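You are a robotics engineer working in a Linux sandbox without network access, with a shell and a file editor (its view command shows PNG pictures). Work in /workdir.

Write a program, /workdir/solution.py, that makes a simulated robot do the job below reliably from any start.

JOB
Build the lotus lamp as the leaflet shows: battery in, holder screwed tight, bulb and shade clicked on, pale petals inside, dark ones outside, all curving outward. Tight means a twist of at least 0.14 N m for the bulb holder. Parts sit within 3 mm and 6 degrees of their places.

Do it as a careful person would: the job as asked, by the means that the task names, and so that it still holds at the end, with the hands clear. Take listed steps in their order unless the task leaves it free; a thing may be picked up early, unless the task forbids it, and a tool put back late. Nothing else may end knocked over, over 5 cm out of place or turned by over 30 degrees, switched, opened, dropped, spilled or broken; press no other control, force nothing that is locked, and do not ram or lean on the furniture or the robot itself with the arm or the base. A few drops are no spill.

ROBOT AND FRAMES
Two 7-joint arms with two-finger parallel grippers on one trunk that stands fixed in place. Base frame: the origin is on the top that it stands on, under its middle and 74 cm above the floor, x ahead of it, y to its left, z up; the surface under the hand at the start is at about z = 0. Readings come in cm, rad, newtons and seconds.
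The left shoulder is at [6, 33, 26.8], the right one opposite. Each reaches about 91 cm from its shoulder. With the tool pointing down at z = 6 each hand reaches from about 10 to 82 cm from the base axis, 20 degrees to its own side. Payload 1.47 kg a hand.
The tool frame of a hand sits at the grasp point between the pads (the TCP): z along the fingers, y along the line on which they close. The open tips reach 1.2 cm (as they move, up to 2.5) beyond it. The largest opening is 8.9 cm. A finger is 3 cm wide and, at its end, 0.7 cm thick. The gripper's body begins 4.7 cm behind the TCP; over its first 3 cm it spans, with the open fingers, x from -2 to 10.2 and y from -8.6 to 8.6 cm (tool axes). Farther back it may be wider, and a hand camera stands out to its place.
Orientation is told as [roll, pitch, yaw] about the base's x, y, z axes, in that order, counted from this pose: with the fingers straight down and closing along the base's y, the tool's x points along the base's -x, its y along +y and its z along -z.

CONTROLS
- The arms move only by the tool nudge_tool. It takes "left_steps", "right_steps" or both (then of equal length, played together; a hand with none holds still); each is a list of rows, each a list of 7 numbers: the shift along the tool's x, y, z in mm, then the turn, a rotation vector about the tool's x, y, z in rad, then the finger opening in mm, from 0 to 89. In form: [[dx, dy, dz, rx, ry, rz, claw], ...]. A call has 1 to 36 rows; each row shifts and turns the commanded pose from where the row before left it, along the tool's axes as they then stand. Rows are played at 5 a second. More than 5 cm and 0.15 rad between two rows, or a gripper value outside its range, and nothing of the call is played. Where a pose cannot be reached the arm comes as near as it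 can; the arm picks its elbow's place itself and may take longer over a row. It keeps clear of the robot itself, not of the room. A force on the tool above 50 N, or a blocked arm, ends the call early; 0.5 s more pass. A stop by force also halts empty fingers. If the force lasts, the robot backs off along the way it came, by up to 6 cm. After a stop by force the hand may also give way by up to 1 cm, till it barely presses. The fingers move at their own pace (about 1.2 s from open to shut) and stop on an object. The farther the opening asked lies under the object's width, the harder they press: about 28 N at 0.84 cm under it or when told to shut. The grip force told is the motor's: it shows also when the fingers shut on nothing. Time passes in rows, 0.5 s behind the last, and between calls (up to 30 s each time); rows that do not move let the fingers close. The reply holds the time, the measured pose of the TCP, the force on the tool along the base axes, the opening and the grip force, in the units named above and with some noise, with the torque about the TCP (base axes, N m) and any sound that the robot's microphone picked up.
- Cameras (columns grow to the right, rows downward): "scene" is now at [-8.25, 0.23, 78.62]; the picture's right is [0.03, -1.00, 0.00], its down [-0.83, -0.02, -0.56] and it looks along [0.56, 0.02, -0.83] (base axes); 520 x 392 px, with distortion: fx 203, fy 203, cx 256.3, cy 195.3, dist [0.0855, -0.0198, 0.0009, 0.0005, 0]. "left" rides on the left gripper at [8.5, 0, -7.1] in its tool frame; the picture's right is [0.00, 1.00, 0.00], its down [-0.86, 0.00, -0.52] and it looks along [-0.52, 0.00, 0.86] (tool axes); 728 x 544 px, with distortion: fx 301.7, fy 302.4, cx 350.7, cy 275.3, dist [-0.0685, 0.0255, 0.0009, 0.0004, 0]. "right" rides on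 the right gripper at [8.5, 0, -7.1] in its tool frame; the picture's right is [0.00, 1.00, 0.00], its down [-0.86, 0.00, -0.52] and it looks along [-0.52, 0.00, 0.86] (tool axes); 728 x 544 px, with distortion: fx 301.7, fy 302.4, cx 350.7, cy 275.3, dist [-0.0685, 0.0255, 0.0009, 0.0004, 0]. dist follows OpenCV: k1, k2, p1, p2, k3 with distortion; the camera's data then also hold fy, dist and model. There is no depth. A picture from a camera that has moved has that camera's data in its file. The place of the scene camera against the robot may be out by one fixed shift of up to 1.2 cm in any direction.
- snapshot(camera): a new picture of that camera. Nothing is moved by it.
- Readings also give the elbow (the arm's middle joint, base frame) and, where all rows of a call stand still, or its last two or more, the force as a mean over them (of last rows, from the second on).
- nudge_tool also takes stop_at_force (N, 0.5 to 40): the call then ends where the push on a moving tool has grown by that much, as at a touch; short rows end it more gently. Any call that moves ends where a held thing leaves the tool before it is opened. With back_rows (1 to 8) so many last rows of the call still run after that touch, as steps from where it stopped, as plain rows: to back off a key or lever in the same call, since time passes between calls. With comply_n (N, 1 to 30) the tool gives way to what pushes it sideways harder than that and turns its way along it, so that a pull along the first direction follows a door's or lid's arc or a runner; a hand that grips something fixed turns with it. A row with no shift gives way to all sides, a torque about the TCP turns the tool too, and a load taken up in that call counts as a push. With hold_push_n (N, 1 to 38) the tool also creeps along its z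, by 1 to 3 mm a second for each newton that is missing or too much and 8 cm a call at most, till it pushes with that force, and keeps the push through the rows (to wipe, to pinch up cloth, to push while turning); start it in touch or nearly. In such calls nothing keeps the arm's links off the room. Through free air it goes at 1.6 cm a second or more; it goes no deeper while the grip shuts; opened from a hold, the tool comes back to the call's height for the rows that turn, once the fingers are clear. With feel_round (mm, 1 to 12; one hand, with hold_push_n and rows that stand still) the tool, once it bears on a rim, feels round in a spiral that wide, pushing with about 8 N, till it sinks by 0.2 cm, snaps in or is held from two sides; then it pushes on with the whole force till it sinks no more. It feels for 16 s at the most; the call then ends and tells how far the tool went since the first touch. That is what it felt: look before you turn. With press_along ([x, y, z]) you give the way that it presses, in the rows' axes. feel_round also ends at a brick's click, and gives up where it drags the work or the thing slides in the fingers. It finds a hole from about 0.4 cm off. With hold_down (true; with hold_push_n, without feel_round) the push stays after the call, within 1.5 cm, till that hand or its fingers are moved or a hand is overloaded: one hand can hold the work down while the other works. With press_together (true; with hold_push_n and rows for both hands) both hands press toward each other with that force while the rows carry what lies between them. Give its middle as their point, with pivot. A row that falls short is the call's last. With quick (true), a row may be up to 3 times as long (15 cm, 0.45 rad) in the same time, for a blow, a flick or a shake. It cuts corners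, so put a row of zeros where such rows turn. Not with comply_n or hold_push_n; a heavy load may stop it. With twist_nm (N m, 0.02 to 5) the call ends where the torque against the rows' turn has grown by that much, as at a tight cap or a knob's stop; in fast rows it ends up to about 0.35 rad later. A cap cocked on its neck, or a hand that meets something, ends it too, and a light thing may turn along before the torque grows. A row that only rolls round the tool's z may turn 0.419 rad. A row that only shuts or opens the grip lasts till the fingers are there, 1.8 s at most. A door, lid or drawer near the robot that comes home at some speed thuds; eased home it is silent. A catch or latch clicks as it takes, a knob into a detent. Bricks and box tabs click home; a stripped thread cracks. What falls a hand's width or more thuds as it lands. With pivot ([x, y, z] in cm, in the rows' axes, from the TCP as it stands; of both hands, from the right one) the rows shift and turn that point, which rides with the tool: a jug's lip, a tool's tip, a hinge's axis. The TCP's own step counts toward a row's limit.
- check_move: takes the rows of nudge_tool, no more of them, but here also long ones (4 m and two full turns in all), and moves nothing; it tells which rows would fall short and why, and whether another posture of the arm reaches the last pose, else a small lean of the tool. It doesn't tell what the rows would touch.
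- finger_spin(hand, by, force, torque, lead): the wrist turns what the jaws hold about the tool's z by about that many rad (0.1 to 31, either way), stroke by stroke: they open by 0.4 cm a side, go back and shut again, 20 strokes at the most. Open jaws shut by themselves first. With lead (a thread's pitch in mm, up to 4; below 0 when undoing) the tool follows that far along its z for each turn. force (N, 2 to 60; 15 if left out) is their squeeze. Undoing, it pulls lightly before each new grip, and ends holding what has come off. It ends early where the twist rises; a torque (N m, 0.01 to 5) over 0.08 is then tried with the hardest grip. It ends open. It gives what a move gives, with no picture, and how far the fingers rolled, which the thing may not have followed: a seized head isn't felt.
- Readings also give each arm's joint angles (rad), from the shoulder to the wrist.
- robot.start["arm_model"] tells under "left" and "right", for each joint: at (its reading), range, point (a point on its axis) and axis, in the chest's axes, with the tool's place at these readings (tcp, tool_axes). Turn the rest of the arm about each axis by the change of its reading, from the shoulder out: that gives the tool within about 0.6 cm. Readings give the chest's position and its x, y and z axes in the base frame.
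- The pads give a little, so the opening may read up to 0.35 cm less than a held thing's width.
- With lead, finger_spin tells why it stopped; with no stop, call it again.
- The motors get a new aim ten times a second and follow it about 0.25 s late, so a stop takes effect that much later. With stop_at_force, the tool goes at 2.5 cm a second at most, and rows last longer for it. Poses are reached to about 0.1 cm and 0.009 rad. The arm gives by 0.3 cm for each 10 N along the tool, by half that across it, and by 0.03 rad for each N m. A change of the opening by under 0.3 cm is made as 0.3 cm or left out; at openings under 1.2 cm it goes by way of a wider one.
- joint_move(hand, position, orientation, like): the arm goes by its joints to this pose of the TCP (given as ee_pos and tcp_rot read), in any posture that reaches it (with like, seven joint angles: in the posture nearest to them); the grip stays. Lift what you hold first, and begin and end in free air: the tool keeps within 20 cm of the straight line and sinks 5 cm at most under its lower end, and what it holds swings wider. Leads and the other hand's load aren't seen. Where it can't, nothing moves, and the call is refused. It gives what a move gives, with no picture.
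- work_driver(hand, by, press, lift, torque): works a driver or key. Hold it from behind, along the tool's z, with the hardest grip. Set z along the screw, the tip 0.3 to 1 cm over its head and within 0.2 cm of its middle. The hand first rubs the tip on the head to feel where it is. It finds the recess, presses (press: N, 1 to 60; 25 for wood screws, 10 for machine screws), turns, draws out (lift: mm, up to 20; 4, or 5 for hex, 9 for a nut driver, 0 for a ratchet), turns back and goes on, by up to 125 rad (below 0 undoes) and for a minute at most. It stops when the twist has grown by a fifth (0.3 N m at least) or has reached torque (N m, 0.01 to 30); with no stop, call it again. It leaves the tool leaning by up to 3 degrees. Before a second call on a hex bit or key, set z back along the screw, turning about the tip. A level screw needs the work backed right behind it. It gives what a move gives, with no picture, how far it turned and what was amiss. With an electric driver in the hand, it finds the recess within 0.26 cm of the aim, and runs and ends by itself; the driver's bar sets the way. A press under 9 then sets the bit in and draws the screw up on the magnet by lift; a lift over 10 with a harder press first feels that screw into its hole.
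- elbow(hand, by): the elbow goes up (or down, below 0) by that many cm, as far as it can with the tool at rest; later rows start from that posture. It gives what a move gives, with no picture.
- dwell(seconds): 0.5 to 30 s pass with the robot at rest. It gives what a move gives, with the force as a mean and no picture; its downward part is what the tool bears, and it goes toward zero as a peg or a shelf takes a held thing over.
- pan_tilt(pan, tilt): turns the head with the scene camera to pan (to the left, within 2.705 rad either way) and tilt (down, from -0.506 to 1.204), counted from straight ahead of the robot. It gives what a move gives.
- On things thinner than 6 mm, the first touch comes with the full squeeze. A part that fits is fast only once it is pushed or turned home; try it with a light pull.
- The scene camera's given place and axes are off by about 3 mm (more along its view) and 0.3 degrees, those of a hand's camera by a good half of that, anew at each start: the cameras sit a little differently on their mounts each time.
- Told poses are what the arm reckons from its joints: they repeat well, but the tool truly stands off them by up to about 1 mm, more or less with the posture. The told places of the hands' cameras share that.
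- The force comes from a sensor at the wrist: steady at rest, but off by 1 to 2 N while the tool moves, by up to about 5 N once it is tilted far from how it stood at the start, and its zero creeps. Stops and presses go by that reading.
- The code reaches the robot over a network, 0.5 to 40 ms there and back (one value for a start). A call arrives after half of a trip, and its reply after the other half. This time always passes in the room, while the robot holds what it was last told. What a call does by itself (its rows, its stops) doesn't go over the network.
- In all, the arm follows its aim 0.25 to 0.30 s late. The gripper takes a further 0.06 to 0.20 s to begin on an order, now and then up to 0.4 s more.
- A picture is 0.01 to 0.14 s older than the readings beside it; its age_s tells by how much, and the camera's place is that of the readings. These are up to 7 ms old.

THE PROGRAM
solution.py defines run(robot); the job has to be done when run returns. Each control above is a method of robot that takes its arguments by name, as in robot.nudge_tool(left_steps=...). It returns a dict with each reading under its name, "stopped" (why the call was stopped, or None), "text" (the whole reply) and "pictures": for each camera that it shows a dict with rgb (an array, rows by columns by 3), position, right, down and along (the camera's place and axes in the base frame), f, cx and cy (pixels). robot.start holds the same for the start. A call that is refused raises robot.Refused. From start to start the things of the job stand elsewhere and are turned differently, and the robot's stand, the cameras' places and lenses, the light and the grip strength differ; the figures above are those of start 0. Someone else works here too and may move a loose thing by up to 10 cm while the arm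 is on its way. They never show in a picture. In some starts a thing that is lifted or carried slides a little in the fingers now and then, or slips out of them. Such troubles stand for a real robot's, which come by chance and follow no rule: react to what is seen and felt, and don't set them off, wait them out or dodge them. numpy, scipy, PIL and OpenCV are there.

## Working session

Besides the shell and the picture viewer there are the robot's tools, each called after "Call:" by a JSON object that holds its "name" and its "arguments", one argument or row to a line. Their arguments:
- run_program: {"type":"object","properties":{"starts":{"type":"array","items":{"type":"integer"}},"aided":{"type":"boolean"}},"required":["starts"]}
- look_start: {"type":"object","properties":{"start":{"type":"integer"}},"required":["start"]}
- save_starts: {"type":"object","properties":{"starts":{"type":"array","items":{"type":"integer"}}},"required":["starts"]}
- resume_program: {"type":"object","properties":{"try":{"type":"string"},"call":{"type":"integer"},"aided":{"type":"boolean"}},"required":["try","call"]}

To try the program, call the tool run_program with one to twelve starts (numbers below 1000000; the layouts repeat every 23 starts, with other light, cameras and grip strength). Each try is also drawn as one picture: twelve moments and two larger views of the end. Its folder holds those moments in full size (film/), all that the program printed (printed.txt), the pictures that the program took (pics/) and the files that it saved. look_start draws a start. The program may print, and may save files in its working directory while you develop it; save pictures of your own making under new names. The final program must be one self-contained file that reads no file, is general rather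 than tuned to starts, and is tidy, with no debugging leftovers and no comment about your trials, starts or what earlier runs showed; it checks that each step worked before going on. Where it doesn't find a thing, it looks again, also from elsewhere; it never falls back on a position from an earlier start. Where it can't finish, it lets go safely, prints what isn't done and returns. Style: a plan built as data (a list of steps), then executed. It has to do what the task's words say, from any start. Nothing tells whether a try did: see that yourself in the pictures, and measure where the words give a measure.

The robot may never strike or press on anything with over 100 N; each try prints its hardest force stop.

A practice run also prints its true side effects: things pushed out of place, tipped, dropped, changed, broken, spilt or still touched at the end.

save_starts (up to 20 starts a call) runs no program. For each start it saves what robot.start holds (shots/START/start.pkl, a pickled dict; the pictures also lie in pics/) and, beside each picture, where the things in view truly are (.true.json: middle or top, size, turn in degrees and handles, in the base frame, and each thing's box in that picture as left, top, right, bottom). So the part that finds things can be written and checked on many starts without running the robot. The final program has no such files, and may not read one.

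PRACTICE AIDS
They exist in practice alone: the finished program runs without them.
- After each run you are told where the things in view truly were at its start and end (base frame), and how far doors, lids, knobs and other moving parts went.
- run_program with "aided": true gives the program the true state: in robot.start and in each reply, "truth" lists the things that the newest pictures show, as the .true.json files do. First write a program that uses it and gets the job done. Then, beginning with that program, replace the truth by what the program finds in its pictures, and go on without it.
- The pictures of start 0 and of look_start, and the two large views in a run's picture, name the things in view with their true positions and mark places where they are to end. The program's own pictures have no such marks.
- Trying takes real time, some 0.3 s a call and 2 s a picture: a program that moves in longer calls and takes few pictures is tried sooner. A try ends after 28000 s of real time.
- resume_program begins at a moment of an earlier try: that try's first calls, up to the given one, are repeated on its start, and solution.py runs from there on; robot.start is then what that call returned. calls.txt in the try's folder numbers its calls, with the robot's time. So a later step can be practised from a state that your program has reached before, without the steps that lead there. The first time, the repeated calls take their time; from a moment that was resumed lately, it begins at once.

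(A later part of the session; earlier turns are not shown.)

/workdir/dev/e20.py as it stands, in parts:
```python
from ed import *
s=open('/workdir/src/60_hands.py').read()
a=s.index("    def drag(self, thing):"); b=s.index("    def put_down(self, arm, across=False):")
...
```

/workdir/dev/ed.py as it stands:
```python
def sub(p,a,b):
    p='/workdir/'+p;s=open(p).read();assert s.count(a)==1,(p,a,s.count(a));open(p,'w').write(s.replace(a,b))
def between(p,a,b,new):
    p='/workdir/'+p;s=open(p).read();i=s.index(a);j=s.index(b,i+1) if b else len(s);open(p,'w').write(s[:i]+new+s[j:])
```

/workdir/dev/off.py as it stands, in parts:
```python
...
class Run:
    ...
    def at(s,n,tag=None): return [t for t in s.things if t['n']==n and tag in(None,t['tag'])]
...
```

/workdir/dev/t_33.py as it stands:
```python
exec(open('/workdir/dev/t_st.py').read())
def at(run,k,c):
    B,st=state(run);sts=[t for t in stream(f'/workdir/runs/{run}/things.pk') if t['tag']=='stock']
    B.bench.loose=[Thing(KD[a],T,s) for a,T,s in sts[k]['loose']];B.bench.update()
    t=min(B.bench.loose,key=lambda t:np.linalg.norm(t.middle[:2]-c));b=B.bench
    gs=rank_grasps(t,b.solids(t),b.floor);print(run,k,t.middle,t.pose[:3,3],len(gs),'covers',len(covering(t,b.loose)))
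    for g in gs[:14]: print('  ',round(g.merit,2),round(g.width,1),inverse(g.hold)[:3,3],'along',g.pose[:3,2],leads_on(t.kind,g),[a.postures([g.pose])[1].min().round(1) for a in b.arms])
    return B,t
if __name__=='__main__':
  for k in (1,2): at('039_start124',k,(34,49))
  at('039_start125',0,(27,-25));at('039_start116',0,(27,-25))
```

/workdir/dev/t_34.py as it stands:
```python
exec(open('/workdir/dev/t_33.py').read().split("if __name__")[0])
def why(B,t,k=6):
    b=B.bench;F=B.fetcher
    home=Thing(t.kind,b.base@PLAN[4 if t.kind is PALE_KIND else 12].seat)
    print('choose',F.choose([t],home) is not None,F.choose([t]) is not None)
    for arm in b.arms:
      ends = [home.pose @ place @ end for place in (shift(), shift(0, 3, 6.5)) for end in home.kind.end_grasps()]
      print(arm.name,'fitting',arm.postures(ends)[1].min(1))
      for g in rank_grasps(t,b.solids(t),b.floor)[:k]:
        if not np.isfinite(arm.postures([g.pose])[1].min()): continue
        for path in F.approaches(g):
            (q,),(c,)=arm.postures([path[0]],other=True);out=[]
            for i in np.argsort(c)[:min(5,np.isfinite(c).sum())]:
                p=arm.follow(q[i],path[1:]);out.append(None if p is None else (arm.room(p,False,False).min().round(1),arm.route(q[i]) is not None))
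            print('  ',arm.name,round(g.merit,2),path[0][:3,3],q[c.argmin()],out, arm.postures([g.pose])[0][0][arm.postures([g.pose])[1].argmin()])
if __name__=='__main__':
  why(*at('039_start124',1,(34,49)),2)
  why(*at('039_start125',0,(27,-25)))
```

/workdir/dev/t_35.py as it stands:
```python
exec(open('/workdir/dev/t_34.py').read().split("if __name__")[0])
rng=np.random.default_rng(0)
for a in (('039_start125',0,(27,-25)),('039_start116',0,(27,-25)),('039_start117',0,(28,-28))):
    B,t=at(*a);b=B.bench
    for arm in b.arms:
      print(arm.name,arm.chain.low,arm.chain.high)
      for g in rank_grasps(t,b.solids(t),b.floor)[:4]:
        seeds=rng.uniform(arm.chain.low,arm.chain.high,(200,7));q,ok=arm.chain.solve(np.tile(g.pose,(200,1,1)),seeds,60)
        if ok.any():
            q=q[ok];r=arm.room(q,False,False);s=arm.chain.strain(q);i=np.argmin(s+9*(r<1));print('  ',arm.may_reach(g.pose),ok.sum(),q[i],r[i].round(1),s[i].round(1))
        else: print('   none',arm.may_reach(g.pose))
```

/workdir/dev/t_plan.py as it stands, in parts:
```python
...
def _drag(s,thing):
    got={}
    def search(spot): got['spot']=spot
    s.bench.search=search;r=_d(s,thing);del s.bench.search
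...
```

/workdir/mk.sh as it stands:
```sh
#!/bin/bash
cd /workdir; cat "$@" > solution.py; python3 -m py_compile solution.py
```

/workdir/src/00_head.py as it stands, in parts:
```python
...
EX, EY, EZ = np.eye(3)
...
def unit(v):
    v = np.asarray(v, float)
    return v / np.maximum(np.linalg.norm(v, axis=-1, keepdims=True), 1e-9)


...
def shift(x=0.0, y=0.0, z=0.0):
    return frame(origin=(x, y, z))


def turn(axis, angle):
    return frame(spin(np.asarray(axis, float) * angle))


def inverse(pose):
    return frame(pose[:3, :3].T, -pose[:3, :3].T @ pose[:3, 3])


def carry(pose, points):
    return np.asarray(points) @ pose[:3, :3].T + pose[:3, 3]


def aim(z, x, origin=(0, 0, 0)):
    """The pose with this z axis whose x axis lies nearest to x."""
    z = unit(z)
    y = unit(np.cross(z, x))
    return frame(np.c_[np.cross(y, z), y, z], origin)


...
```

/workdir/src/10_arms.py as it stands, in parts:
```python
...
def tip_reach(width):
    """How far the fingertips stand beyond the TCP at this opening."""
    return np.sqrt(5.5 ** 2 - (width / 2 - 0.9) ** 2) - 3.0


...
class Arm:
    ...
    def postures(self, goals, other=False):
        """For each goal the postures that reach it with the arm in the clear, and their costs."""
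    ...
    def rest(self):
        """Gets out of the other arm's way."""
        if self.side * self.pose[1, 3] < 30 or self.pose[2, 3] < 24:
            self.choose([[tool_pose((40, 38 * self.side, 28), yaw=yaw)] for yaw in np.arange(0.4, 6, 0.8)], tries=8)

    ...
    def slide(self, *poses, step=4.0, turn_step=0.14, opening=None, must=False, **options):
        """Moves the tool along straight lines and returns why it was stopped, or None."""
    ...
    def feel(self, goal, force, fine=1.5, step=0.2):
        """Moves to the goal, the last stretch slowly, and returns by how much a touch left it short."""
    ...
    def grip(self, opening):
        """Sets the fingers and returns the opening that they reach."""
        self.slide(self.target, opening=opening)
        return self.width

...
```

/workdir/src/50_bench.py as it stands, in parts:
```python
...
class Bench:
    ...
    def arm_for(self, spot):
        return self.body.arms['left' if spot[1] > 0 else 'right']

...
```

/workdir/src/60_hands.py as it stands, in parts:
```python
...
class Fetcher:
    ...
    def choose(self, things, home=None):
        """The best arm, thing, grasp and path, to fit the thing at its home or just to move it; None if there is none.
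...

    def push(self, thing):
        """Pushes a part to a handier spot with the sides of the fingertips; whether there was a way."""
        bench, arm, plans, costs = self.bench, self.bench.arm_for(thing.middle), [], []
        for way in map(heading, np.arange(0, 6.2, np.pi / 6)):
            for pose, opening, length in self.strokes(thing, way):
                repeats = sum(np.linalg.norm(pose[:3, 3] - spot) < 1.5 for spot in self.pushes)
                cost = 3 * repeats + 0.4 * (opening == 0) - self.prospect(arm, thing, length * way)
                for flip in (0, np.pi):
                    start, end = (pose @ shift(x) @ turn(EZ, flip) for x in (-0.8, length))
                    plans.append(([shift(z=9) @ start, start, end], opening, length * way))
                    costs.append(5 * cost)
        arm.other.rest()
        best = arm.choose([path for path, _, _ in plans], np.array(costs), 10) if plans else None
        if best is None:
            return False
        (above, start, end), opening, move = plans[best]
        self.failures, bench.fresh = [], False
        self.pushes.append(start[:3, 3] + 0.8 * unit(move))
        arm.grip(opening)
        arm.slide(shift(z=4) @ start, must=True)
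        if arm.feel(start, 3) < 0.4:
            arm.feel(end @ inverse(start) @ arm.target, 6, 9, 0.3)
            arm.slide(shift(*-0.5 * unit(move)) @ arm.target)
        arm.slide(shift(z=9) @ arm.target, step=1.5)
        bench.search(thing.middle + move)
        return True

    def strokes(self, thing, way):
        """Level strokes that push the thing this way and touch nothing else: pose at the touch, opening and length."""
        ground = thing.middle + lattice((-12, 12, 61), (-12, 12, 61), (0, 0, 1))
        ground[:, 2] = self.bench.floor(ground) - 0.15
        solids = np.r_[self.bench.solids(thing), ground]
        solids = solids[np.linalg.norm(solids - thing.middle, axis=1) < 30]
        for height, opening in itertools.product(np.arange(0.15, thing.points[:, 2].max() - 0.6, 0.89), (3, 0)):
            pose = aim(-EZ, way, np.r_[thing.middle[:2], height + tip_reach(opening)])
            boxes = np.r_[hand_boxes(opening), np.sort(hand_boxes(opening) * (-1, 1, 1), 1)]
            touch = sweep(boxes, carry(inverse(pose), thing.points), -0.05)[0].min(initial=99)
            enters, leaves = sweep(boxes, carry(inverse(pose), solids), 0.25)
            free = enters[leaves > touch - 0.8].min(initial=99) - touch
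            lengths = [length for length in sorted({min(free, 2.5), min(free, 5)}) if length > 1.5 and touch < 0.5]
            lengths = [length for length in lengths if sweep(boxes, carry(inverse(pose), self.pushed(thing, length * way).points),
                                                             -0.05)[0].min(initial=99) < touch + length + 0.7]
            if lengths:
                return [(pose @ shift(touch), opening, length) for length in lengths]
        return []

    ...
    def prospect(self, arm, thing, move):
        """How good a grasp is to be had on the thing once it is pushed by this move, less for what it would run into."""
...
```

```bash
cd /workdir/dev; sed -i '1s/.*/exec(open("\/workdir\/dev\/t_33.py").read().split("if __name__")[0])/' t_35.py; python3 t_35.py | sed 's/np.float64//g' | grep -v along
```

```text
039_start125 0 [ 27.43 -25.26   0.7 ] [ 27.44 -31.05   1.37] 20 covers 0
left [ 0.1  -1.92 -2.95  0.55 -2.95 -1.56 -2.95] [2.95 1.96 2.95 3.06 2.95 3.01 2.95]
   True 87 [ 1.99  1.22 -1.04  1.31  0.75  1.01  2.62] -2.7 0.5
   True 73 [ 1.89  1.13 -0.9   1.3   0.66  1.    2.63] -3.5 0.4
   True 89 [ 1.96  1.21 -1.01  1.28  0.72  1.    2.65] -2.9 0.5
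   True 73 [ 1.47  0.89 -0.17  1.35 -0.25  0.87 -0.01] -1.9 0.1
right [ 0.1  -1.92 -2.95  0.55 -2.95 -1.56 -2.95] [2.95 1.96 2.95 3.06 2.95 3.01 2.95]
   True 16 [ 0.14 -0.25  0.35  2.99  2.57 -0.11  2.59] 1.8 5.5
   True 25 [ 0.52 -0.17 -0.12  2.9   2.6  -0.21  2.45] 4.6 2.2
   True 17 [ 0.16 -0.26  0.3   2.99  2.55 -0.11  2.57] 2.2 5.4
   True 26 [ 0.2  -0.27  0.39  3.03  2.36 -0.1  -0.25] -0.4 5.3
039_start116 0 [ 27.01 -25.28   1.01] [ 28.07 -19.63   1.99] 3 covers 0
left [ 0.1  -1.92 -2.95  0.55 -2.95 -1.56 -2.95] [2.95 1.96 2.95 3.06 2.95 3.01 2.95]
   True 76 [ 1.51  0.98 -0.18  1.21 -0.4   1.43 -0.17] -2.8 0.2
   True 82 [ 1.26  0.82 -0.06  1.37 -0.06  1.24 -0.33] 4.1 0.1
   True 87 [ 1.56  0.89 -0.5   1.36  0.28  1.26  2.62] 2.5 0.2
right [ 0.1  -1.92 -2.95  0.55 -2.95 -1.56 -2.95] [2.95 1.96 2.95 3.06 2.95 3.01 2.95]
   True 72 [ 1.1  -0.47 -0.98  3.06  2.74  0.19 -0.95] 3.5 4.6
   True 145 [ 0.5   0.13 -0.5   2.68 -2.3  -0.49 -2.34] 7.1 0.8
   True 136 [ 0.5   0.13 -0.5   2.68 -2.3  -0.49  0.8 ] 7.1 0.8
039_start117 0 [ 28.41 -28.44   1.07] [ 26.67 -34.     0.98] 8 covers 0
left [ 0.1  -1.92 -2.95  0.55 -2.95 -1.56 -2.95] [2.95 1.96 2.95 3.06 2.95 3.01 2.95]
   True 67 [ 1.53  0.97 -0.3   1.25  0.04  0.82  2.61] -3.7 0.2
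   True 65 [ 1.52  0.95 -0.28  1.28  0.01  0.81  2.62] -3.5 0.2
   True 90 [ 1.41  0.95 -0.12  1.25 -0.16  0.83 -0.43] -3.0 0.1
   True 78 [ 1.41  0.93 -0.12  1.28 -0.17  0.81 -0.43] -2.8 0.1
right [ 0.1  -1.92 -2.95  0.55 -2.95 -1.56 -2.95] [2.95 1.96 2.95 3.06 2.95 3.01 2.95]
   True 38 [ 2.37  0.25 -2.57  2.92 -2.6  -0.21  1.17] 3.6 3.4
   True 35 [ 2.36  0.25 -2.52  2.92 -2.6  -0.21  1.2 ] 3.3 3.3
   True 38 [ 0.36 -0.18  0.06  2.96  2.39 -0.23 -0.12] 1.1 2.7
   True 31 [ 0.27 -0.17  0.15  2.94  2.46 -0.22 -0.19] 1.6 3.0
```

```bash
cd /workdir/dev; cat > e22.py <<'E'
from ed import *
s=open('/workdir/src/60_hands.py').read()
a=s.index("    def push(self, thing):"); b=s.index("    def strokes(self, thing, way):")
s=s[:a]+'''    def push(self, thing):
        """Pushes a part to a handier spot with the sides of the fingertips; whether there was a way."""
        bench, arm, plans, costs = self.bench, self.bench.arm_for(thing.middle), [], []
        for way in map(heading, np.arange(0, 6.2, np.pi / 6)):
            for pose, opening, length in self.strokes(thing, way) if way[0] > -0.1 or thing.middle[0] > 35 else ():
                repeats = sum(np.linalg.norm(pose[:3, 3] - spot) < 1.5 for spot in self.pushes)
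                cost = 3 * repeats + 0.4 * (opening == 0) - self.prospect(arm, thing, length * way)
                corner = shift(1.5, 0, tip_reach(opening))
                for lean, flip in itertools.product((0, 0.35), (0, np.pi)):
                    start, end = (pose @ shift(x) @ corner @ turn(EY, -lean) @ inverse(corner) @ turn(EZ, flip)
                                  for x in (-0.8, length))
                    plans.append(([shift(z=9) @ start, start, end], opening, pose[:3, 3], length * way))
                    costs.append(5 * (cost + lean) + arm.postures([start])[1].min())
        arm.other.rest()
        best = arm.choose([path for path, *_ in plans], np.array(costs), 12) if plans else None
        if best is None:
            return False
        (_, start, _), opening, spot, move = plans[best]
        self.failures, bench.fresh = [], False
        self.pushes.append(spot)
        arm.grip(opening)
        arm.slide(shift(z=4) @ start, must=True)
        if arm.feel(start, 3) < 0.4:
            arm.feel(shift(*move + 0.8 * unit(move)) @ arm.target, 6, 9, 0.3)
            arm.slide(shift(*-0.5 * unit(move)) @ arm.target)
        arm.slide(shift(z=9) @ arm.target, step=1.5)
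        bench.search(thing.middle + move / 2)
        return True

'''+s[b:]
open('/workdir/src/60_hands.py','w').write(s)
E
python3 e22.py; python3 - <<'E'
exec(open('/workdir/dev/off.py').read())
p=aim(-EZ,EX,(0,0,2.4));c=shift(1.5,0,2.4);q=p@c@turn(EY,-.35)@inverse(c);print(carry(q,[(0,0,-26),(1.5,0,2.4),(-1.5,0,2.4)]))
E
cat > t_36.py <<'E'
exec(open("/workdir/dev/t_33.py").read().split("if __name__")[0])
for a in (('039_start125',0,(27,-25)),('039_start116',0,(27,-25)),('039_start117',0,(28,-28)),('039_start124',0,(37,44)),('039_start119',0,(32,44))):
    B,t=at(*a);c0=time.process_time();B.fetcher.push(t);print(B.fetcher.pushes,time.process_time()-c0)
E
sed -i "s/got\['spot'\]=spot/got['spot']=2*spot-thing.middle/" t_plan.py; python3 t_36.py | grep -v along
```

```text
[[ 9.83  0.   27.19]
 [ 1.5   0.    0.  ]
 [-1.32  0.    1.03]]
039_start125 0 [ 27.43 -25.26   0.7 ] [ 27.44 -31.05   1.37] 20 covers 0
   drag pale petal [ 27.43 -25.26   0.7 ] True [2.03 1.17 0.  ]
[array([ 23.92, -27.28,   2.62])] 1.5593156000000001
039_start116 0 [ 27.01 -25.28   1.01] [ 28.07 -19.63   1.99] 3 covers 0
   drag pale petal [ 27.01 -25.28   1.01] True [3.   1.73 0.  ]
[array([ 22.53, -27.87,   2.62])] 1.8793853019999998
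039_start117 0 [ 28.41 -28.44   1.07] [ 26.67 -34.     0.98] 8 covers 0
   drag pale petal [ 28.41 -28.44   1.07] True [2.17 1.25 0.  ]
[array([ 26.43, -29.58,   3.47])] 1.3690110569999998
039_start124 0 [37.12 44.41  1.18] [43.7  44.08  0.4 ] 0 covers 0
   drag dark petal [37.12 44.41  1.18] True [-2.5   4.33  0.  ]
[array([39.48, 40.33,  3.51])] 2.6443148359999995
039_start119 0 [32.37 44.47  1.02] [26.02 42.71  0.31] 0 covers 0
   drag dark petal [32.37 44.47  1.02] True [0. 5. 0.]
[array([32.37, 40.29,  3.51])] 1.5300995789999998
```

```bash
cd /workdir; ./mk.sh src/*.py dev/devlib.py dev/log.py; df -h /workdir | tail -1; free -m
```

```text
/dev/vda        252G  4.0G   78G   5% /
               total        used        free      shared  buff/cache   available
Mem:            3984         368        3481          13         367        3615
Swap:              0           0           0
```

Call:
{"name": "run_program", "arguments": {
  "starts": [124,135,125,117,116,119,130,126,129,121],
  "aided": true
}}

```text
start 124: the program ran to its end; ended at 882 s after 319 calls; force stops 0; side effects: lotus holder is still touched; picture: runs/040_start124/film.png
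truly, at the start (base frame, cm): battery pack middle [38.2, -31.7, 2.6], turned 110.0 degrees; pale lamp petal middle [60.1, -0.4, 1.4], turned 147.0 degrees; pale lamp petal middle [28.4, -23.7, 1.1], turned -114.0 degrees; pale lamp petal middle [51.6, -29.8, 2.0], turned 126.0 degrees; pale lamp petal middle [37.0, -38.1, 1.1], turned 129.0 degrees; pale lamp petal middle [49.4, -19.8, 1.9], turned 172.0 degrees; pale lamp petal middle [59.8, -22.2, 1.4], turned 8.0 degrees; pale lamp petal middle [40.5, -24.1, 2.2], turned 47.0 degrees; pale lamp petal middle [34.5, -11.0, 1.4], turned -91.0 degrees; dark lamp petal middle [60.5, -13.1, 2.2], turned -157.0 degrees; dark lamp petal middle [59.8, 27.6, 4.2], turned 13.0 degrees; dark lamp petal middle [61.2, 45.5, 1.0], turned -37.0 degrees; dark lamp petal middle [39.0, 15.6, 1.6], turned 165.0 degrees; dark lamp petal middle [30.6, 43.0, 1.5], turned 42.0 degrees; dark lamp petal middle [37.1, 44.3, 1.3], turned 89.0 degrees; dark lamp petal middle [43.7, 32.9, 3.1], turned -4.0 degrees
truly, at the end (base frame, cm): pale lamp petal middle [60.1, -0.4, 1.4], turned 147.0 degrees; pale lamp petal middle [28.4, -23.7, 1.1], turned -114.0 degrees; pale lamp petal middle [51.0, -30.4, 1.4], turned 110.0 degrees; pale lamp petal middle [37.0, -38.2, 1.1], turned 129.0 degrees; pale lamp petal middle [49.2, -19.8, 1.8], turned 176.0 degrees; pale lamp petal middle [59.3, -22.1, 1.5], turned 3.0 degrees; pale lamp petal middle [40.4, -24.1, 2.2], turned 47.0 degrees; pale lamp petal middle [34.5, -11.0, 1.4], turned -91.0 degrees; dark lamp petal middle [60.6, -13.1, 1.6], turned -153.0 degrees; dark lamp petal middle [59.8, 27.2, 4.0], turned 13.0 degrees; dark lamp petal middle [61.2, 45.5, 1.0], turned -37.0 degrees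; dark lamp petal middle [39.0, 15.6, 1.6], turned 165.0 degrees; dark lamp petal middle [30.6, 43.3, 1.4], turned 37.0 degrees; dark lamp petal middle [37.1, 44.5, 1.2], turned 86.0 degrees; dark lamp petal middle [43.8, 32.9, 3.1], turned -3.0 degrees; dark lamp petal middle [60.1, 11.5, 1.6], turned -166.0 degrees
2 steps 11 troubles  Not done: holder screwed tight, bulb clicked on, shade click RES end cpu72 mem242

start 135: the program ran to its end; ended at 954 s after 402 calls; force stops 0; side effects: lotus outer0 on the floor; lotus outer3 on the floor; picture: runs/040_start135/film.png
truly, at the start (base frame, cm): battery pack middle [33.3, -26.5, 2.6], turned 161.0 degrees; pale lamp petal middle [63.1, -22.6, 1.0], turned 87.0 degrees; pale lamp petal middle [57.5, -38.3, 1.4], turned 167.0 degrees; pale lamp petal middle [38.4, -41.7, 1.2], turned -173.0 degrees; pale lamp petal middle [47.1, -32.6, 2.6], turned -168.0 degrees; pale lamp petal middle [59.6, -12.7, 1.4], turned -158.0 degrees; pale lamp petal middle [44.8, -35.1, 1.4], turned -107.0 degrees; pale lamp petal middle [32.9, -18.5, 1.4], turned -49.0 degrees; pale lamp petal middle [31.9, -36.6, 1.7], turned 45.0 degrees; dark lamp petal middle [64.0, -4.9, 1.3], turned -95.0 degrees; dark lamp petal middle [55.9, 14.5, 2.6], turned -37.0 degrees; dark lamp petal middle [46.6, 24.6, 2.6], turned -31.0 degrees; dark lamp petal middle [65.1, 5.1, 1.0], turned -175.0 degrees; dark lamp petal middle [61.7, 16.1, 1.8], turned -126.0 degrees; dark lamp petal middle [37.0, 30.6, 1.6], turned -145.0 degrees; dark lamp petal middle [33.3, 14.0, 2.3], turned 57.0 degrees
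truly, at the end (base frame, cm): pale lamp petal middle [63.2, -22.6, 1.0], turned 87.0 degrees; pale lamp petal middle [57.5, -38.4, 1.4], turned 167.0 degrees; pale lamp petal middle [38.5, -41.8, 1.2], turned -173.0 degrees; pale lamp petal middle [47.2, -32.5, 2.5], turned -168.0 degrees; pale lamp petal middle [60.3, -12.5, 1.4], turned -155.0 degrees; pale lamp petal middle [44.8, -35.2, 1.4], turned -108.0 degrees; pale lamp petal middle [32.9, -18.5, 1.4], turned -49.0 degrees; pale lamp petal middle [31.9, -36.7, 1.4], turned 44.0 degrees; dark lamp petal middle [114.8, 11.9, -73.3], turned 45.0 degrees; dark lamp petal middle [56.1, 14.1, 2.5], turned -41.0 degrees; dark lamp petal middle [46.9, 24.6, 2.5], turned -30.0 degrees; dark lamp petal middle [61.8, 15.8, 1.7], turned -127.0 degrees; dark lamp petal middle [37.0, 30.6, 1.6], turned -145.0 degrees; dark lamp petal middle [33.2, 13.8, 2.3], turned 57.0 degrees; dark lamp petal middle [52.8, 35.8, 2.9], turned -158.0 degrees; bulb holder middle [46.5, -7.4, 6.8], turned -128.0 degrees
2 steps 12 troubles  Not done: holder screwed tight, bulb clicked on, shade click RES end cpu317 mem307

start 125: the program ran to its end; ended at 884 s after 336 calls; force stops 0; side effects: lotus holder is still touched; picture: runs/040_start125/film.png
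truly, at the start (base frame, cm): battery pack middle [55.9, -22.4, 2.6], turned 25.0 degrees; pale lamp petal middle [59.0, -8.1, 1.4], turned 63.0 degrees; pale lamp petal middle [37.9, -26.3, 2.4], turned -111.0 degrees; pale lamp petal middle [46.0, -37.6, 2.0], turned -173.0 degrees; pale lamp petal middle [61.4, -17.3, 1.3], turned 43.0 degrees; pale lamp petal middle [27.4, -25.3, 0.7], turned -177.0 degrees; pale lamp petal middle [62.2, -37.8, 1.1], turned -34.0 degrees; pale lamp petal middle [36.5, -12.7, 1.4], turned 122.0 degrees; pale lamp petal middle [35.2, -37.2, 1.4], turned -126.0 degrees; dark lamp petal middle [37.5, 46.5, 1.0], turned -45.0 degrees; dark lamp petal middle [61.3, 4.8, 1.5], turned 140.0 degrees; dark lamp petal middle [53.8, 30.3, 3.2], turned 125.0 degrees; dark lamp petal middle [49.3, 22.1, 3.1], turned 83.0 degrees; dark lamp petal middle [37.7, 23.6, 3.1], turned 105.0 degrees; dark lamp petal middle [47.1, 42.4, 1.6], turned -85.0 degrees; dark lamp petal middle [45.6, 14.4, 1.6], turned -107.0 degrees
truly, at the end (base frame, cm): pale lamp petal middle [59.0, -8.1, 1.4], turned 63.0 degrees; pale lamp petal middle [38.0, -26.3, 2.4], turned -111.0 degrees; pale lamp petal middle [46.1, -37.9, 1.9], turned -173.0 degrees; pale lamp petal middle [61.7, -17.2, 1.2], turned 48.0 degrees; pale lamp petal middle [27.2, -25.3, 0.7], turned -178.0 degrees; pale lamp petal middle [64.6, -39.2, 0.6], turned -27.0 degrees; pale lamp petal middle [36.5, -12.7, 1.4], turned 122.0 degrees; pale lamp petal middle [35.2, -37.4, 1.4], turned -129.0 degrees; dark lamp petal middle [37.6, 46.4, 1.0], turned -46.0 degrees; dark lamp petal middle [61.3, 4.9, 1.5], turned 140.0 degrees; dark lamp petal middle [54.0, 30.2, 3.1], turned 126.0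 degrees; dark lamp petal middle [49.3, 22.2, 3.1], turned 84.0 degrees; dark lamp petal middle [37.9, 23.6, 3.1], turned 106.0 degrees; dark lamp petal middle [47.1, 42.3, 1.6], turned -85.0 degrees; dark lamp petal middle [45.6, 14.3, 1.6], turned -107.0 degrees; dark lamp petal middle [28.0, 37.8, 1.4], turned 21.0 degrees
2 steps 11 troubles  Not done: holder screwed tight, bulb clicked on, shade click RES end cpu67 mem243

start 117: the program ran to its end; ended at 800 s after 305 calls; force stops 0; side effects: lotus holder is still touched; picture: runs/040_start117/film.png
truly, at the start (base frame, cm): battery pack middle [63.0, -26.2, 2.6], turned 26.0 degrees; pale lamp petal middle [28.4, -28.5, 1.1], turned 163.0 degrees; pale lamp petal middle [58.8, -43.6, 1.3], turned 109.0 degrees; pale lamp petal middle [63.3, -20.3, 1.1], turned 35.0 degrees; pale lamp petal middle [52.3, -32.7, 3.1], turned 172.0 degrees; pale lamp petal middle [52.7, -43.0, 1.9], turned 91.0 degrees; pale lamp petal middle [49.3, -36.0, 1.9], turned 93.0 degrees; pale lamp petal middle [32.2, -16.6, 1.4], turned -141.0 degrees; pale lamp petal middle [36.6, -38.7, 1.4], turned -178.0 degrees; dark lamp petal middle [60.3, 11.9, 4.5], turned 12.0 degrees; dark lamp petal middle [55.5, 42.2, 1.0], turned 23.0 degrees; dark lamp petal middle [41.3, 35.9, 2.3], turned 157.0 degrees; dark lamp petal middle [35.3, 11.5, 1.6], turned 81.0 degrees; dark lamp petal middle [35.0, 28.2, 2.9], turned -10.0 degrees; dark lamp petal middle [37.0, 31.1, 1.6], turned -98.0 degrees; dark lamp petal middle [33.7, 17.0, 7.1], turned 90.0 degrees
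truly, at the end (base frame, cm): pale lamp petal middle [28.2, -28.4, 1.1], turned 162.0 degrees; pale lamp petal middle [58.0, -46.8, 0.5], turned 85.0 degrees; pale lamp petal middle [63.4, -20.2, 1.0], turned 39.0 degrees; pale lamp petal middle [47.5, -32.2, 2.0], turned 180.0 degrees; pale lamp petal middle [52.4, -43.5, 1.4], turned 84.0 degrees; pale lamp petal middle [49.2, -35.6, 1.5], turned 100.0 degrees; pale lamp petal middle [32.1, -16.5, 1.4], turned -141.0 degrees; pale lamp petal middle [36.6, -38.7, 1.4], turned -178.0 degrees; dark lamp petal middle [60.3, 11.8, 4.4], turned 12.0 degrees; dark lamp petal middle [55.5, 42.2, 1.0], turned 23.0 degrees; dark lamp petal middle [41.2, 36.0, 2.3], turned 158.0 degrees; dark lamp petal middle [35.3, 11.5, 1.6], turned 81.0 degrees; dark lamp petal middle [34.9, 28.3, 2.9], turned -10.0 degrees; dark lamp petal middle [37.0, 31.0, 1.6], turned -98.0 degrees; dark lamp petal middle [33.6, 17.0, 7.1], turned 90.0 degrees; dark lamp petal middle [52.8, 9.6, 1.6], turned -145.0 degrees
2 steps 12 troubles  Not done: holder screwed tight, bulb clicked on, shade click RES end cpu149 mem243

start 116: the program ran to its end; ended at 1002 s after 410 calls; force stops 0; side effects: lotus holder is still touched; picture: runs/040_start116/film.png
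truly, at the start (base frame, cm): battery pack middle [48.2, -42.4, 1.5], turned -3.0 degrees; pale lamp petal middle [52.4, -10.4, 1.4], turned -139.0 degrees; pale lamp petal middle [38.4, -10.8, 1.4], turned -141.0 degrees; pale lamp petal middle [47.5, -22.2, 1.4], turned -10.0 degrees; pale lamp petal middle [61.9, -5.7, 1.4], turned -151.0 degrees; pale lamp petal middle [27.1, -25.3, 1.0], turned -14.0 degrees; pale lamp petal middle [58.5, -31.7, 1.4], turned -117.0 degrees; pale lamp petal middle [47.5, -30.4, 1.4], turned 87.0 degrees; pale lamp petal middle [62.8, -20.0, 1.4], turned 166.0 degrees; dark lamp petal middle [42.2, 45.5, 1.0], turned -27.0 degrees; dark lamp petal middle [50.1, 30.0, 7.1], turned 90.0 degrees; dark lamp petal middle [32.0, 44.6, 1.1], turned -19.0 degrees; dark lamp petal middle [48.7, 41.7, 1.7], turned 87.0 degrees; dark lamp petal middle [31.0, 32.5, 1.6], turned -23.0 degrees; dark lamp petal middle [39.7, 26.1, 2.3], turned 164.0 degrees; dark lamp petal middle [31.4, 20.1, 3.4], turned 60.0 degrees
truly, at the end (base frame, cm): pale lamp petal middle [52.7, -10.5, 1.4], turned -136.0 degrees; pale lamp petal middle [38.7, -10.7, 1.4], turned -141.0 degrees; pale lamp petal middle [47.9, -22.1, 1.4], turned -10.0 degrees; pale lamp petal middle [62.3, -5.4, 1.4], turned -150.0 degrees; pale lamp petal middle [26.9, -25.2, 0.6], turned -9.0 degrees; pale lamp petal middle [58.9, -31.5, 1.4], turned -116.0 degrees; pale lamp petal middle [48.4, -30.3, 1.4], turned 83.0 degrees; pale lamp petal middle [63.2, -19.8, 1.4], turned 165.0 degrees; dark lamp petal middle [42.1, 45.6, 1.0], turned -27.0 degrees; dark lamp petal middle [50.2, 30.1, 7.1], turned 90.0 degrees; dark lamp petal middle [32.0, 44.8, 1.0], turned -18.0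 degrees; dark lamp petal middle [48.9, 41.9, 1.7], turned 88.0 degrees; dark lamp petal middle [31.1, 32.6, 1.6], turned -23.0 degrees; dark lamp petal middle [40.0, 26.3, 2.3], turned 166.0 degrees; dark lamp petal middle [32.3, 19.7, 1.8], turned 39.0 degrees; dark lamp petal middle [56.6, 20.5, 2.5], turned 37.0 degrees
2 steps 11 troubles  Not done: holder screwed tight, bulb clicked on, shade click RES end cpu74 mem253

start 119: the program ran to its end; ended at 1513 s after 995 calls; force stops 0; side effects: none; picture: runs/040_start119/film.png
truly, at the start (base frame, cm): battery pack middle [37.4, -34.1, 2.6], turned -101.0 degrees; pale lamp petal middle [54.6, -15.4, 1.9], turned -119.0 degrees; pale lamp petal middle [48.4, -12.5, 1.5], turned 179.0 degrees; pale lamp petal middle [30.8, -32.5, 1.4], turned 177.0 degrees; pale lamp petal middle [59.7, 12.2, 1.4], turned 59.0 degrees; pale lamp petal middle [46.7, -38.4, 1.0], turned 173.0 degrees; pale lamp petal middle [34.7, -11.3, 1.4], turned 161.0 degrees; pale lamp petal middle [60.5, -14.7, 1.4], turned -157.0 degrees; pale lamp petal middle [42.5, -15.2, 2.3], turned 60.0 degrees; dark lamp petal middle [55.5, 21.8, 3.0], turned 102.0 degrees; dark lamp petal middle [51.4, 26.6, 3.5], turned -158.0 degrees; dark lamp petal middle [32.4, 44.5, 1.1], turned -75.0 degrees; dark lamp petal middle [37.8, 14.7, 1.6], turned 141.0 degrees; dark lamp petal middle [62.7, 44.4, 1.1], turned -12.0 degrees; dark lamp petal middle [41.9, 38.0, 7.1], turned 90.0 degrees; dark lamp petal middle [46.4, 42.4, 1.6], turned 84.0 degrees
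truly, at the end (base frame, cm): pale lamp petal middle [40.4, -2.6, 8.6], turned 140.0 degrees; pale lamp petal middle [48.7, -1.8, 8.6], turned -130.0 degrees; pale lamp petal middle [43.6, 7.8, 8.6], turned 5.0 degrees; pale lamp petal middle [50.0, 2.5, 8.6], turned -85.0 degrees; pale lamp petal middle [38.3, 1.3, 8.6], turned 95.0 degrees; pale lamp petal middle [44.7, -3.9, 8.6], turned -175.0 degrees; pale lamp petal middle [39.6, 5.6, 8.6], turned 50.0 degrees; pale lamp petal middle [47.9, 6.4, 8.6], turned -40.0 degrees; dark lamp petal middle [35.6, -2.6, 9.1], turned 118.0 degrees; dark lamp petal middle [39.7, 10.4, 9.1], turned 28.0 degrees; dark lamp petal middle [53.3, -0.9, 9.1], turned -107.0 degrees; dark lamp petal middle [52.6, 6.4, 9.1], turned -62.0 degrees; dark lamp petal middle [47.0, 11.1, 9.1], turned -17.0 degrees; dark lamp petal middle [48.6, -6.6, 9.1], turned -152.0 degrees; dark lamp petal middle [41.3, -7.3, 9.1], turned 163.0 degrees; dark lamp petal middle [35.0, 4.8, 9.1], turned 73.0 degrees
20 steps 1 troubles  The lamp is built. RES end cpu119 mem243

start 130: the program ran to its end; ended at 553 s after 308 calls; force stops 0; side effects: none; picture: runs/040_start130/film.png
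truly, at the start (base frame, cm): battery pack middle [60.3, 9.9, 2.6], turned -17.0 degrees; pale lamp petal middle [30.0, -31.3, 1.1], turned 79.0 degrees; pale lamp petal middle [59.4, -12.6, 2.1], turned -174.0 degrees; pale lamp petal middle [49.2, -22.3, 2.1], turned 16.0 degrees; pale lamp petal middle [62.1, -7.6, 1.2], turned 130.0 degrees; pale lamp petal middle [31.5, -23.6, 1.2], turned -81.0 degrees; pale lamp petal middle [33.9, -16.9, 2.8], turned 88.0 degrees; pale lamp petal middle [44.9, -14.5, 2.1], turned 32.0 degrees; pale lamp petal middle [59.6, -1.8, 1.7], turned 8.0 degrees; dark lamp petal middle [25.6, 26.9, 1.1], turned 123.0 degrees; dark lamp petal middle [57.8, 44.2, 1.3], turned -83.0 degrees; dark lamp petal middle [55.7, 35.5, 2.1], turned 165.0 degrees; dark lamp petal middle [46.4, 14.6, 2.4], turned 127.0 degrees; dark lamp petal middle [41.9, 30.0, 7.1], turned 90.0 degrees; dark lamp petal middle [34.2, 43.6, 1.3], turned -44.0 degrees; dark lamp petal middle [46.3, 44.7, 1.2], turned -73.0 degrees
truly, at the end (base frame, cm): battery pack middle [60.3, 9.9, 2.6], turned -17.0 degrees; pale lamp petal middle [30.0, -31.3, 1.1], turned 79.0 degrees; pale lamp petal middle [59.4, -12.6, 2.0], turned -174.0 degrees; pale lamp petal middle [49.2, -22.3, 2.1], turned 16.0 degrees; pale lamp petal middle [62.1, -7.6, 1.2], turned 130.0 degrees; pale lamp petal middle [31.5, -23.6, 1.2], turned -81.0 degrees; pale lamp petal middle [33.9, -16.9, 2.8], turned 88.0 degrees; pale lamp petal middle [44.9, -14.5, 2.1], turned 32.0 degrees; pale lamp petal middle [59.6, -1.8, 1.7], turned 8.0 degrees; dark lamp petal middle [25.6, 26.9, 1.1], turned 123.0 degrees; dark lamp petal middle [57.8, 44.2, 1.3], turned -83.0 degrees; dark lamp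 petal middle [55.7, 35.5, 2.1], turned 165.0 degrees; dark lamp petal middle [57.2, 20.5, 2.5], turned -59.0 degrees; dark lamp petal middle [41.9, 30.0, 7.1], turned 90.0 degrees; dark lamp petal middle [34.2, 43.6, 1.3], turned -44.0 degrees; dark lamp petal middle [46.3, 44.7, 1.2], turned -73.0 degrees
1 steps 11 troubles  Not done: battery in, holder screwed tight, bulb clicked on, RES end cpu312 mem274

start 126: the program ran to its end; ended at 1012 s after 392 calls; force stops 0; side effects: lotus holder is still touched; picture: runs/040_start126/film.png
truly, at the start (base frame, cm): battery pack middle [60.1, -3.5, 2.6], turned 132.0 degrees; pale lamp petal middle [48.2, -25.7, 1.5], turned -30.0 degrees; pale lamp petal middle [32.4, -14.7, 1.4], turned -3.0 degrees; pale lamp petal middle [45.1, -37.3, 1.8], turned 145.0 degrees; pale lamp petal middle [52.0, -13.5, 2.1], turned 5.0 degrees; pale lamp petal middle [61.8, -13.0, 1.3], turned 145.0 degrees; pale lamp petal middle [32.1, -34.1, 1.4], turned 123.0 degrees; pale lamp petal middle [45.2, -10.1, 2.2], turned -161.0 degrees; pale lamp petal middle [35.7, -21.1, 2.2], turned 134.0 degrees; dark lamp petal middle [57.0, 6.1, 2.4], turned 75.0 degrees; dark lamp petal middle [54.2, 42.1, 1.6], turned 84.0 degrees; dark lamp petal middle [52.6, 36.0, 4.4], turned -109.0 degrees; dark lamp petal middle [44.1, 47.2, 1.0], turned -37.0 degrees; dark lamp petal middle [40.1, 35.1, 1.6], turned 2.0 degrees; dark lamp petal middle [51.7, 16.5, 1.6], turned -146.0 degrees; dark lamp petal middle [58.6, 20.9, 2.1], turned 84.0 degrees
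truly, at the end (base frame, cm): pale lamp petal middle [48.2, -25.7, 1.5], turned -30.0 degrees; pale lamp petal middle [32.4, -14.7, 1.4], turned -3.0 degrees; pale lamp petal middle [45.2, -38.0, 1.6], turned 142.0 degrees; pale lamp petal middle [52.0, -13.5, 2.1], turned 4.0 degrees; pale lamp petal middle [62.0, -13.0, 1.3], turned 142.0 degrees; pale lamp petal middle [32.1, -34.1, 1.4], turned 123.0 degrees; pale lamp petal middle [43.2, -11.9, 1.4], turned -145.0 degrees; pale lamp petal middle [35.9, -21.2, 2.0], turned 128.0 degrees; dark lamp petal middle [57.4, 6.0, 1.6], turned 63.0 degrees; dark lamp petal middle [54.2, 42.1, 1.6], turned 84.0 degrees; dark lamp petal middle [52.5, 35.1, 2.6], turned -83.0 degrees; dark lamp petal middle [44.1, 47.1, 1.0], turned -37.0 degrees; dark lamp petal middle [40.1, 35.1, 1.6], turned 2.0 degrees; dark lamp petal middle [51.7, 16.5, 1.6], turned -146.0 degrees; dark lamp petal middle [58.8, 20.8, 2.0], turned 84.0 degrees; dark lamp petal middle [29.7, 44.0, 1.2], turned -22.0 degrees
2 steps 11 troubles  Not done: holder screwed tight, bulb clicked on, shade click RES end cpu95 mem280

start 129: the program ran to its end; ended at 992 s after 386 calls; force stops 0; side effects: lotus holder is still touched; picture: runs/040_start129/film.png
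truly, at the start (base frame, cm): battery pack middle [55.5, -16.7, 2.6], turned -165.0 degrees; pale lamp petal middle [37.1, -9.8, 1.4], turned -120.0 degrees; pale lamp petal middle [47.6, -25.1, 1.9], turned -22.0 degrees; pale lamp petal middle [59.1, -33.5, 1.4], turned -145.0 degrees; pale lamp petal middle [44.2, -12.0, 1.8], turned -128.0 degrees; pale lamp petal middle [51.1, -37.7, 1.7], turned -148.0 degrees; pale lamp petal middle [60.5, -7.7, 1.4], turned -69.0 degrees; pale lamp petal middle [59.6, -23.4, 1.4], turned 148.0 degrees; pale lamp petal middle [35.1, -38.1, 1.3], turned 120.0 degrees; dark lamp petal middle [50.1, 22.0, 7.1], turned 90.0 degrees; dark lamp petal middle [60.7, 24.7, 2.0], turned 48.0 degrees; dark lamp petal middle [32.4, 43.8, 1.2], turned -26.0 degrees; dark lamp petal middle [42.7, 14.8, 2.8], turned -163.0 degrees; dark lamp petal middle [57.8, 30.8, 2.2], turned 158.0 degrees; dark lamp petal middle [41.9, 38.0, 7.1], turned 90.0 degrees; dark lamp petal middle [55.1, 14.6, 1.6], turned 54.0 degrees
truly, at the end (base frame, cm): pale lamp petal middle [37.0, -9.8, 1.4], turned -122.0 degrees; pale lamp petal middle [47.7, -25.2, 1.4], turned -15.0 degrees; pale lamp petal middle [59.1, -33.5, 1.4], turned -145.0 degrees; pale lamp petal middle [44.4, -11.7, 1.7], turned -135.0 degrees; pale lamp petal middle [51.1, -38.0, 1.6], turned -146.0 degrees; pale lamp petal middle [60.7, -7.7, 1.2], turned -70.0 degrees; pale lamp petal middle [59.6, -23.4, 1.4], turned 148.0 degrees; pale lamp petal middle [35.2, -38.2, 1.1], turned 122.0 degrees; dark lamp petal middle [50.1, 22.0, 7.1], turned 90.0 degrees; dark lamp petal middle [60.9, 24.8, 1.9], turned 46.0 degrees; dark lamp petal middle [32.4, 44.2, 1.2], turned -26.0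 degrees; dark lamp petal middle [42.1, 17.4, 1.6], turned -153.0 degrees; dark lamp petal middle [58.2, 30.7, 2.1], turned 161.0 degrees; dark lamp petal middle [41.9, 38.0, 7.1], turned 90.0 degrees; dark lamp petal middle [55.1, 14.6, 1.6], turned 54.0 degrees; dark lamp petal middle [54.2, 27.8, 2.7], turned -177.0 degrees
2 steps 12 troubles  Not done: holder screwed tight, bulb clicked on, shade click RES end cpu87 mem245

start 121: the program ran to its end; ended at 1005 s after 402 calls; force stops 0; side effects: lotus holder is still touched; picture: runs/040_start121/film.png
truly, at the start (base frame, cm): battery pack middle [53.7, -14.3, 2.6], turned -28.0 degrees; pale lamp petal middle [59.3, -3.0, 1.4], turned 2.0 degrees; pale lamp petal middle [40.8, -22.6, 2.1], turned 159.0 degrees; pale lamp petal middle [46.6, -17.7, 2.3], turned -126.0 degrees; pale lamp petal middle [33.5, -15.2, 2.3], turned 47.0 degrees; pale lamp petal middle [44.0, -10.9, 1.4], turned 110.0 degrees; pale lamp petal middle [40.8, -33.5, 2.2], turned 58.0 degrees; pale lamp petal middle [55.6, -40.4, 1.0], turned -76.0 degrees; pale lamp petal middle [48.1, -37.6, 1.1], turned -173.0 degrees; dark lamp petal middle [49.1, 36.8, 2.5], turned 128.0 degrees; dark lamp petal middle [59.7, 24.9, 2.2], turned 158.0 degrees; dark lamp petal middle [58.9, 41.7, 1.6], turned 12.0 degrees; dark lamp petal middle [64.8, 10.6, 1.1], turned -1.0 degrees; dark lamp petal middle [53.6, 27.7, 3.1], turned -149.0 degrees; dark lamp petal middle [37.2, 25.2, 2.5], turned 94.0 degrees; dark lamp petal middle [32.4, 29.7, 2.7], turned -100.0 degrees
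truly, at the end (base frame, cm): pale lamp petal middle [59.3, -3.0, 1.4], turned 2.0 degrees; pale lamp petal middle [40.8, -22.6, 2.1], turned 159.0 degrees; pale lamp petal middle [46.7, -17.7, 2.3], turned -127.0 degrees; pale lamp petal middle [33.5, -15.2, 2.2], turned 46.0 degrees; pale lamp petal middle [44.0, -10.9, 1.4], turned 110.0 degrees; pale lamp petal middle [40.7, -33.5, 2.2], turned 58.0 degrees; pale lamp petal middle [55.7, -40.7, 0.7], turned -82.0 degrees; pale lamp petal middle [48.1, -37.8, 1.1], turned -173.0 degrees; dark lamp petal middle [48.9, 36.8, 2.4], turned 129.0 degrees; dark lamp petal middle [59.7, 24.9, 2.2], turned 163.0 degrees; dark lamp petal middle [58.9, 41.8, 1.6], turned 12.0 degrees; dark lamp petal middle [65.0, 10.6, 1.0], turned -3.0 degrees; dark lamp petal middle [53.6, 27.4, 3.0], turned -147.0 degrees; dark lamp petal middle [37.3, 25.4, 2.4], turned 92.0 degrees; dark lamp petal middle [32.0, 29.6, 2.6], turned -100.0 degrees; dark lamp petal middle [33.4, 36.6, 2.6], turned 173.0 degrees
2 steps 12 troubles  Not done: holder screwed tight, bulb clicked on, shade click RES end cpu79 mem243
```

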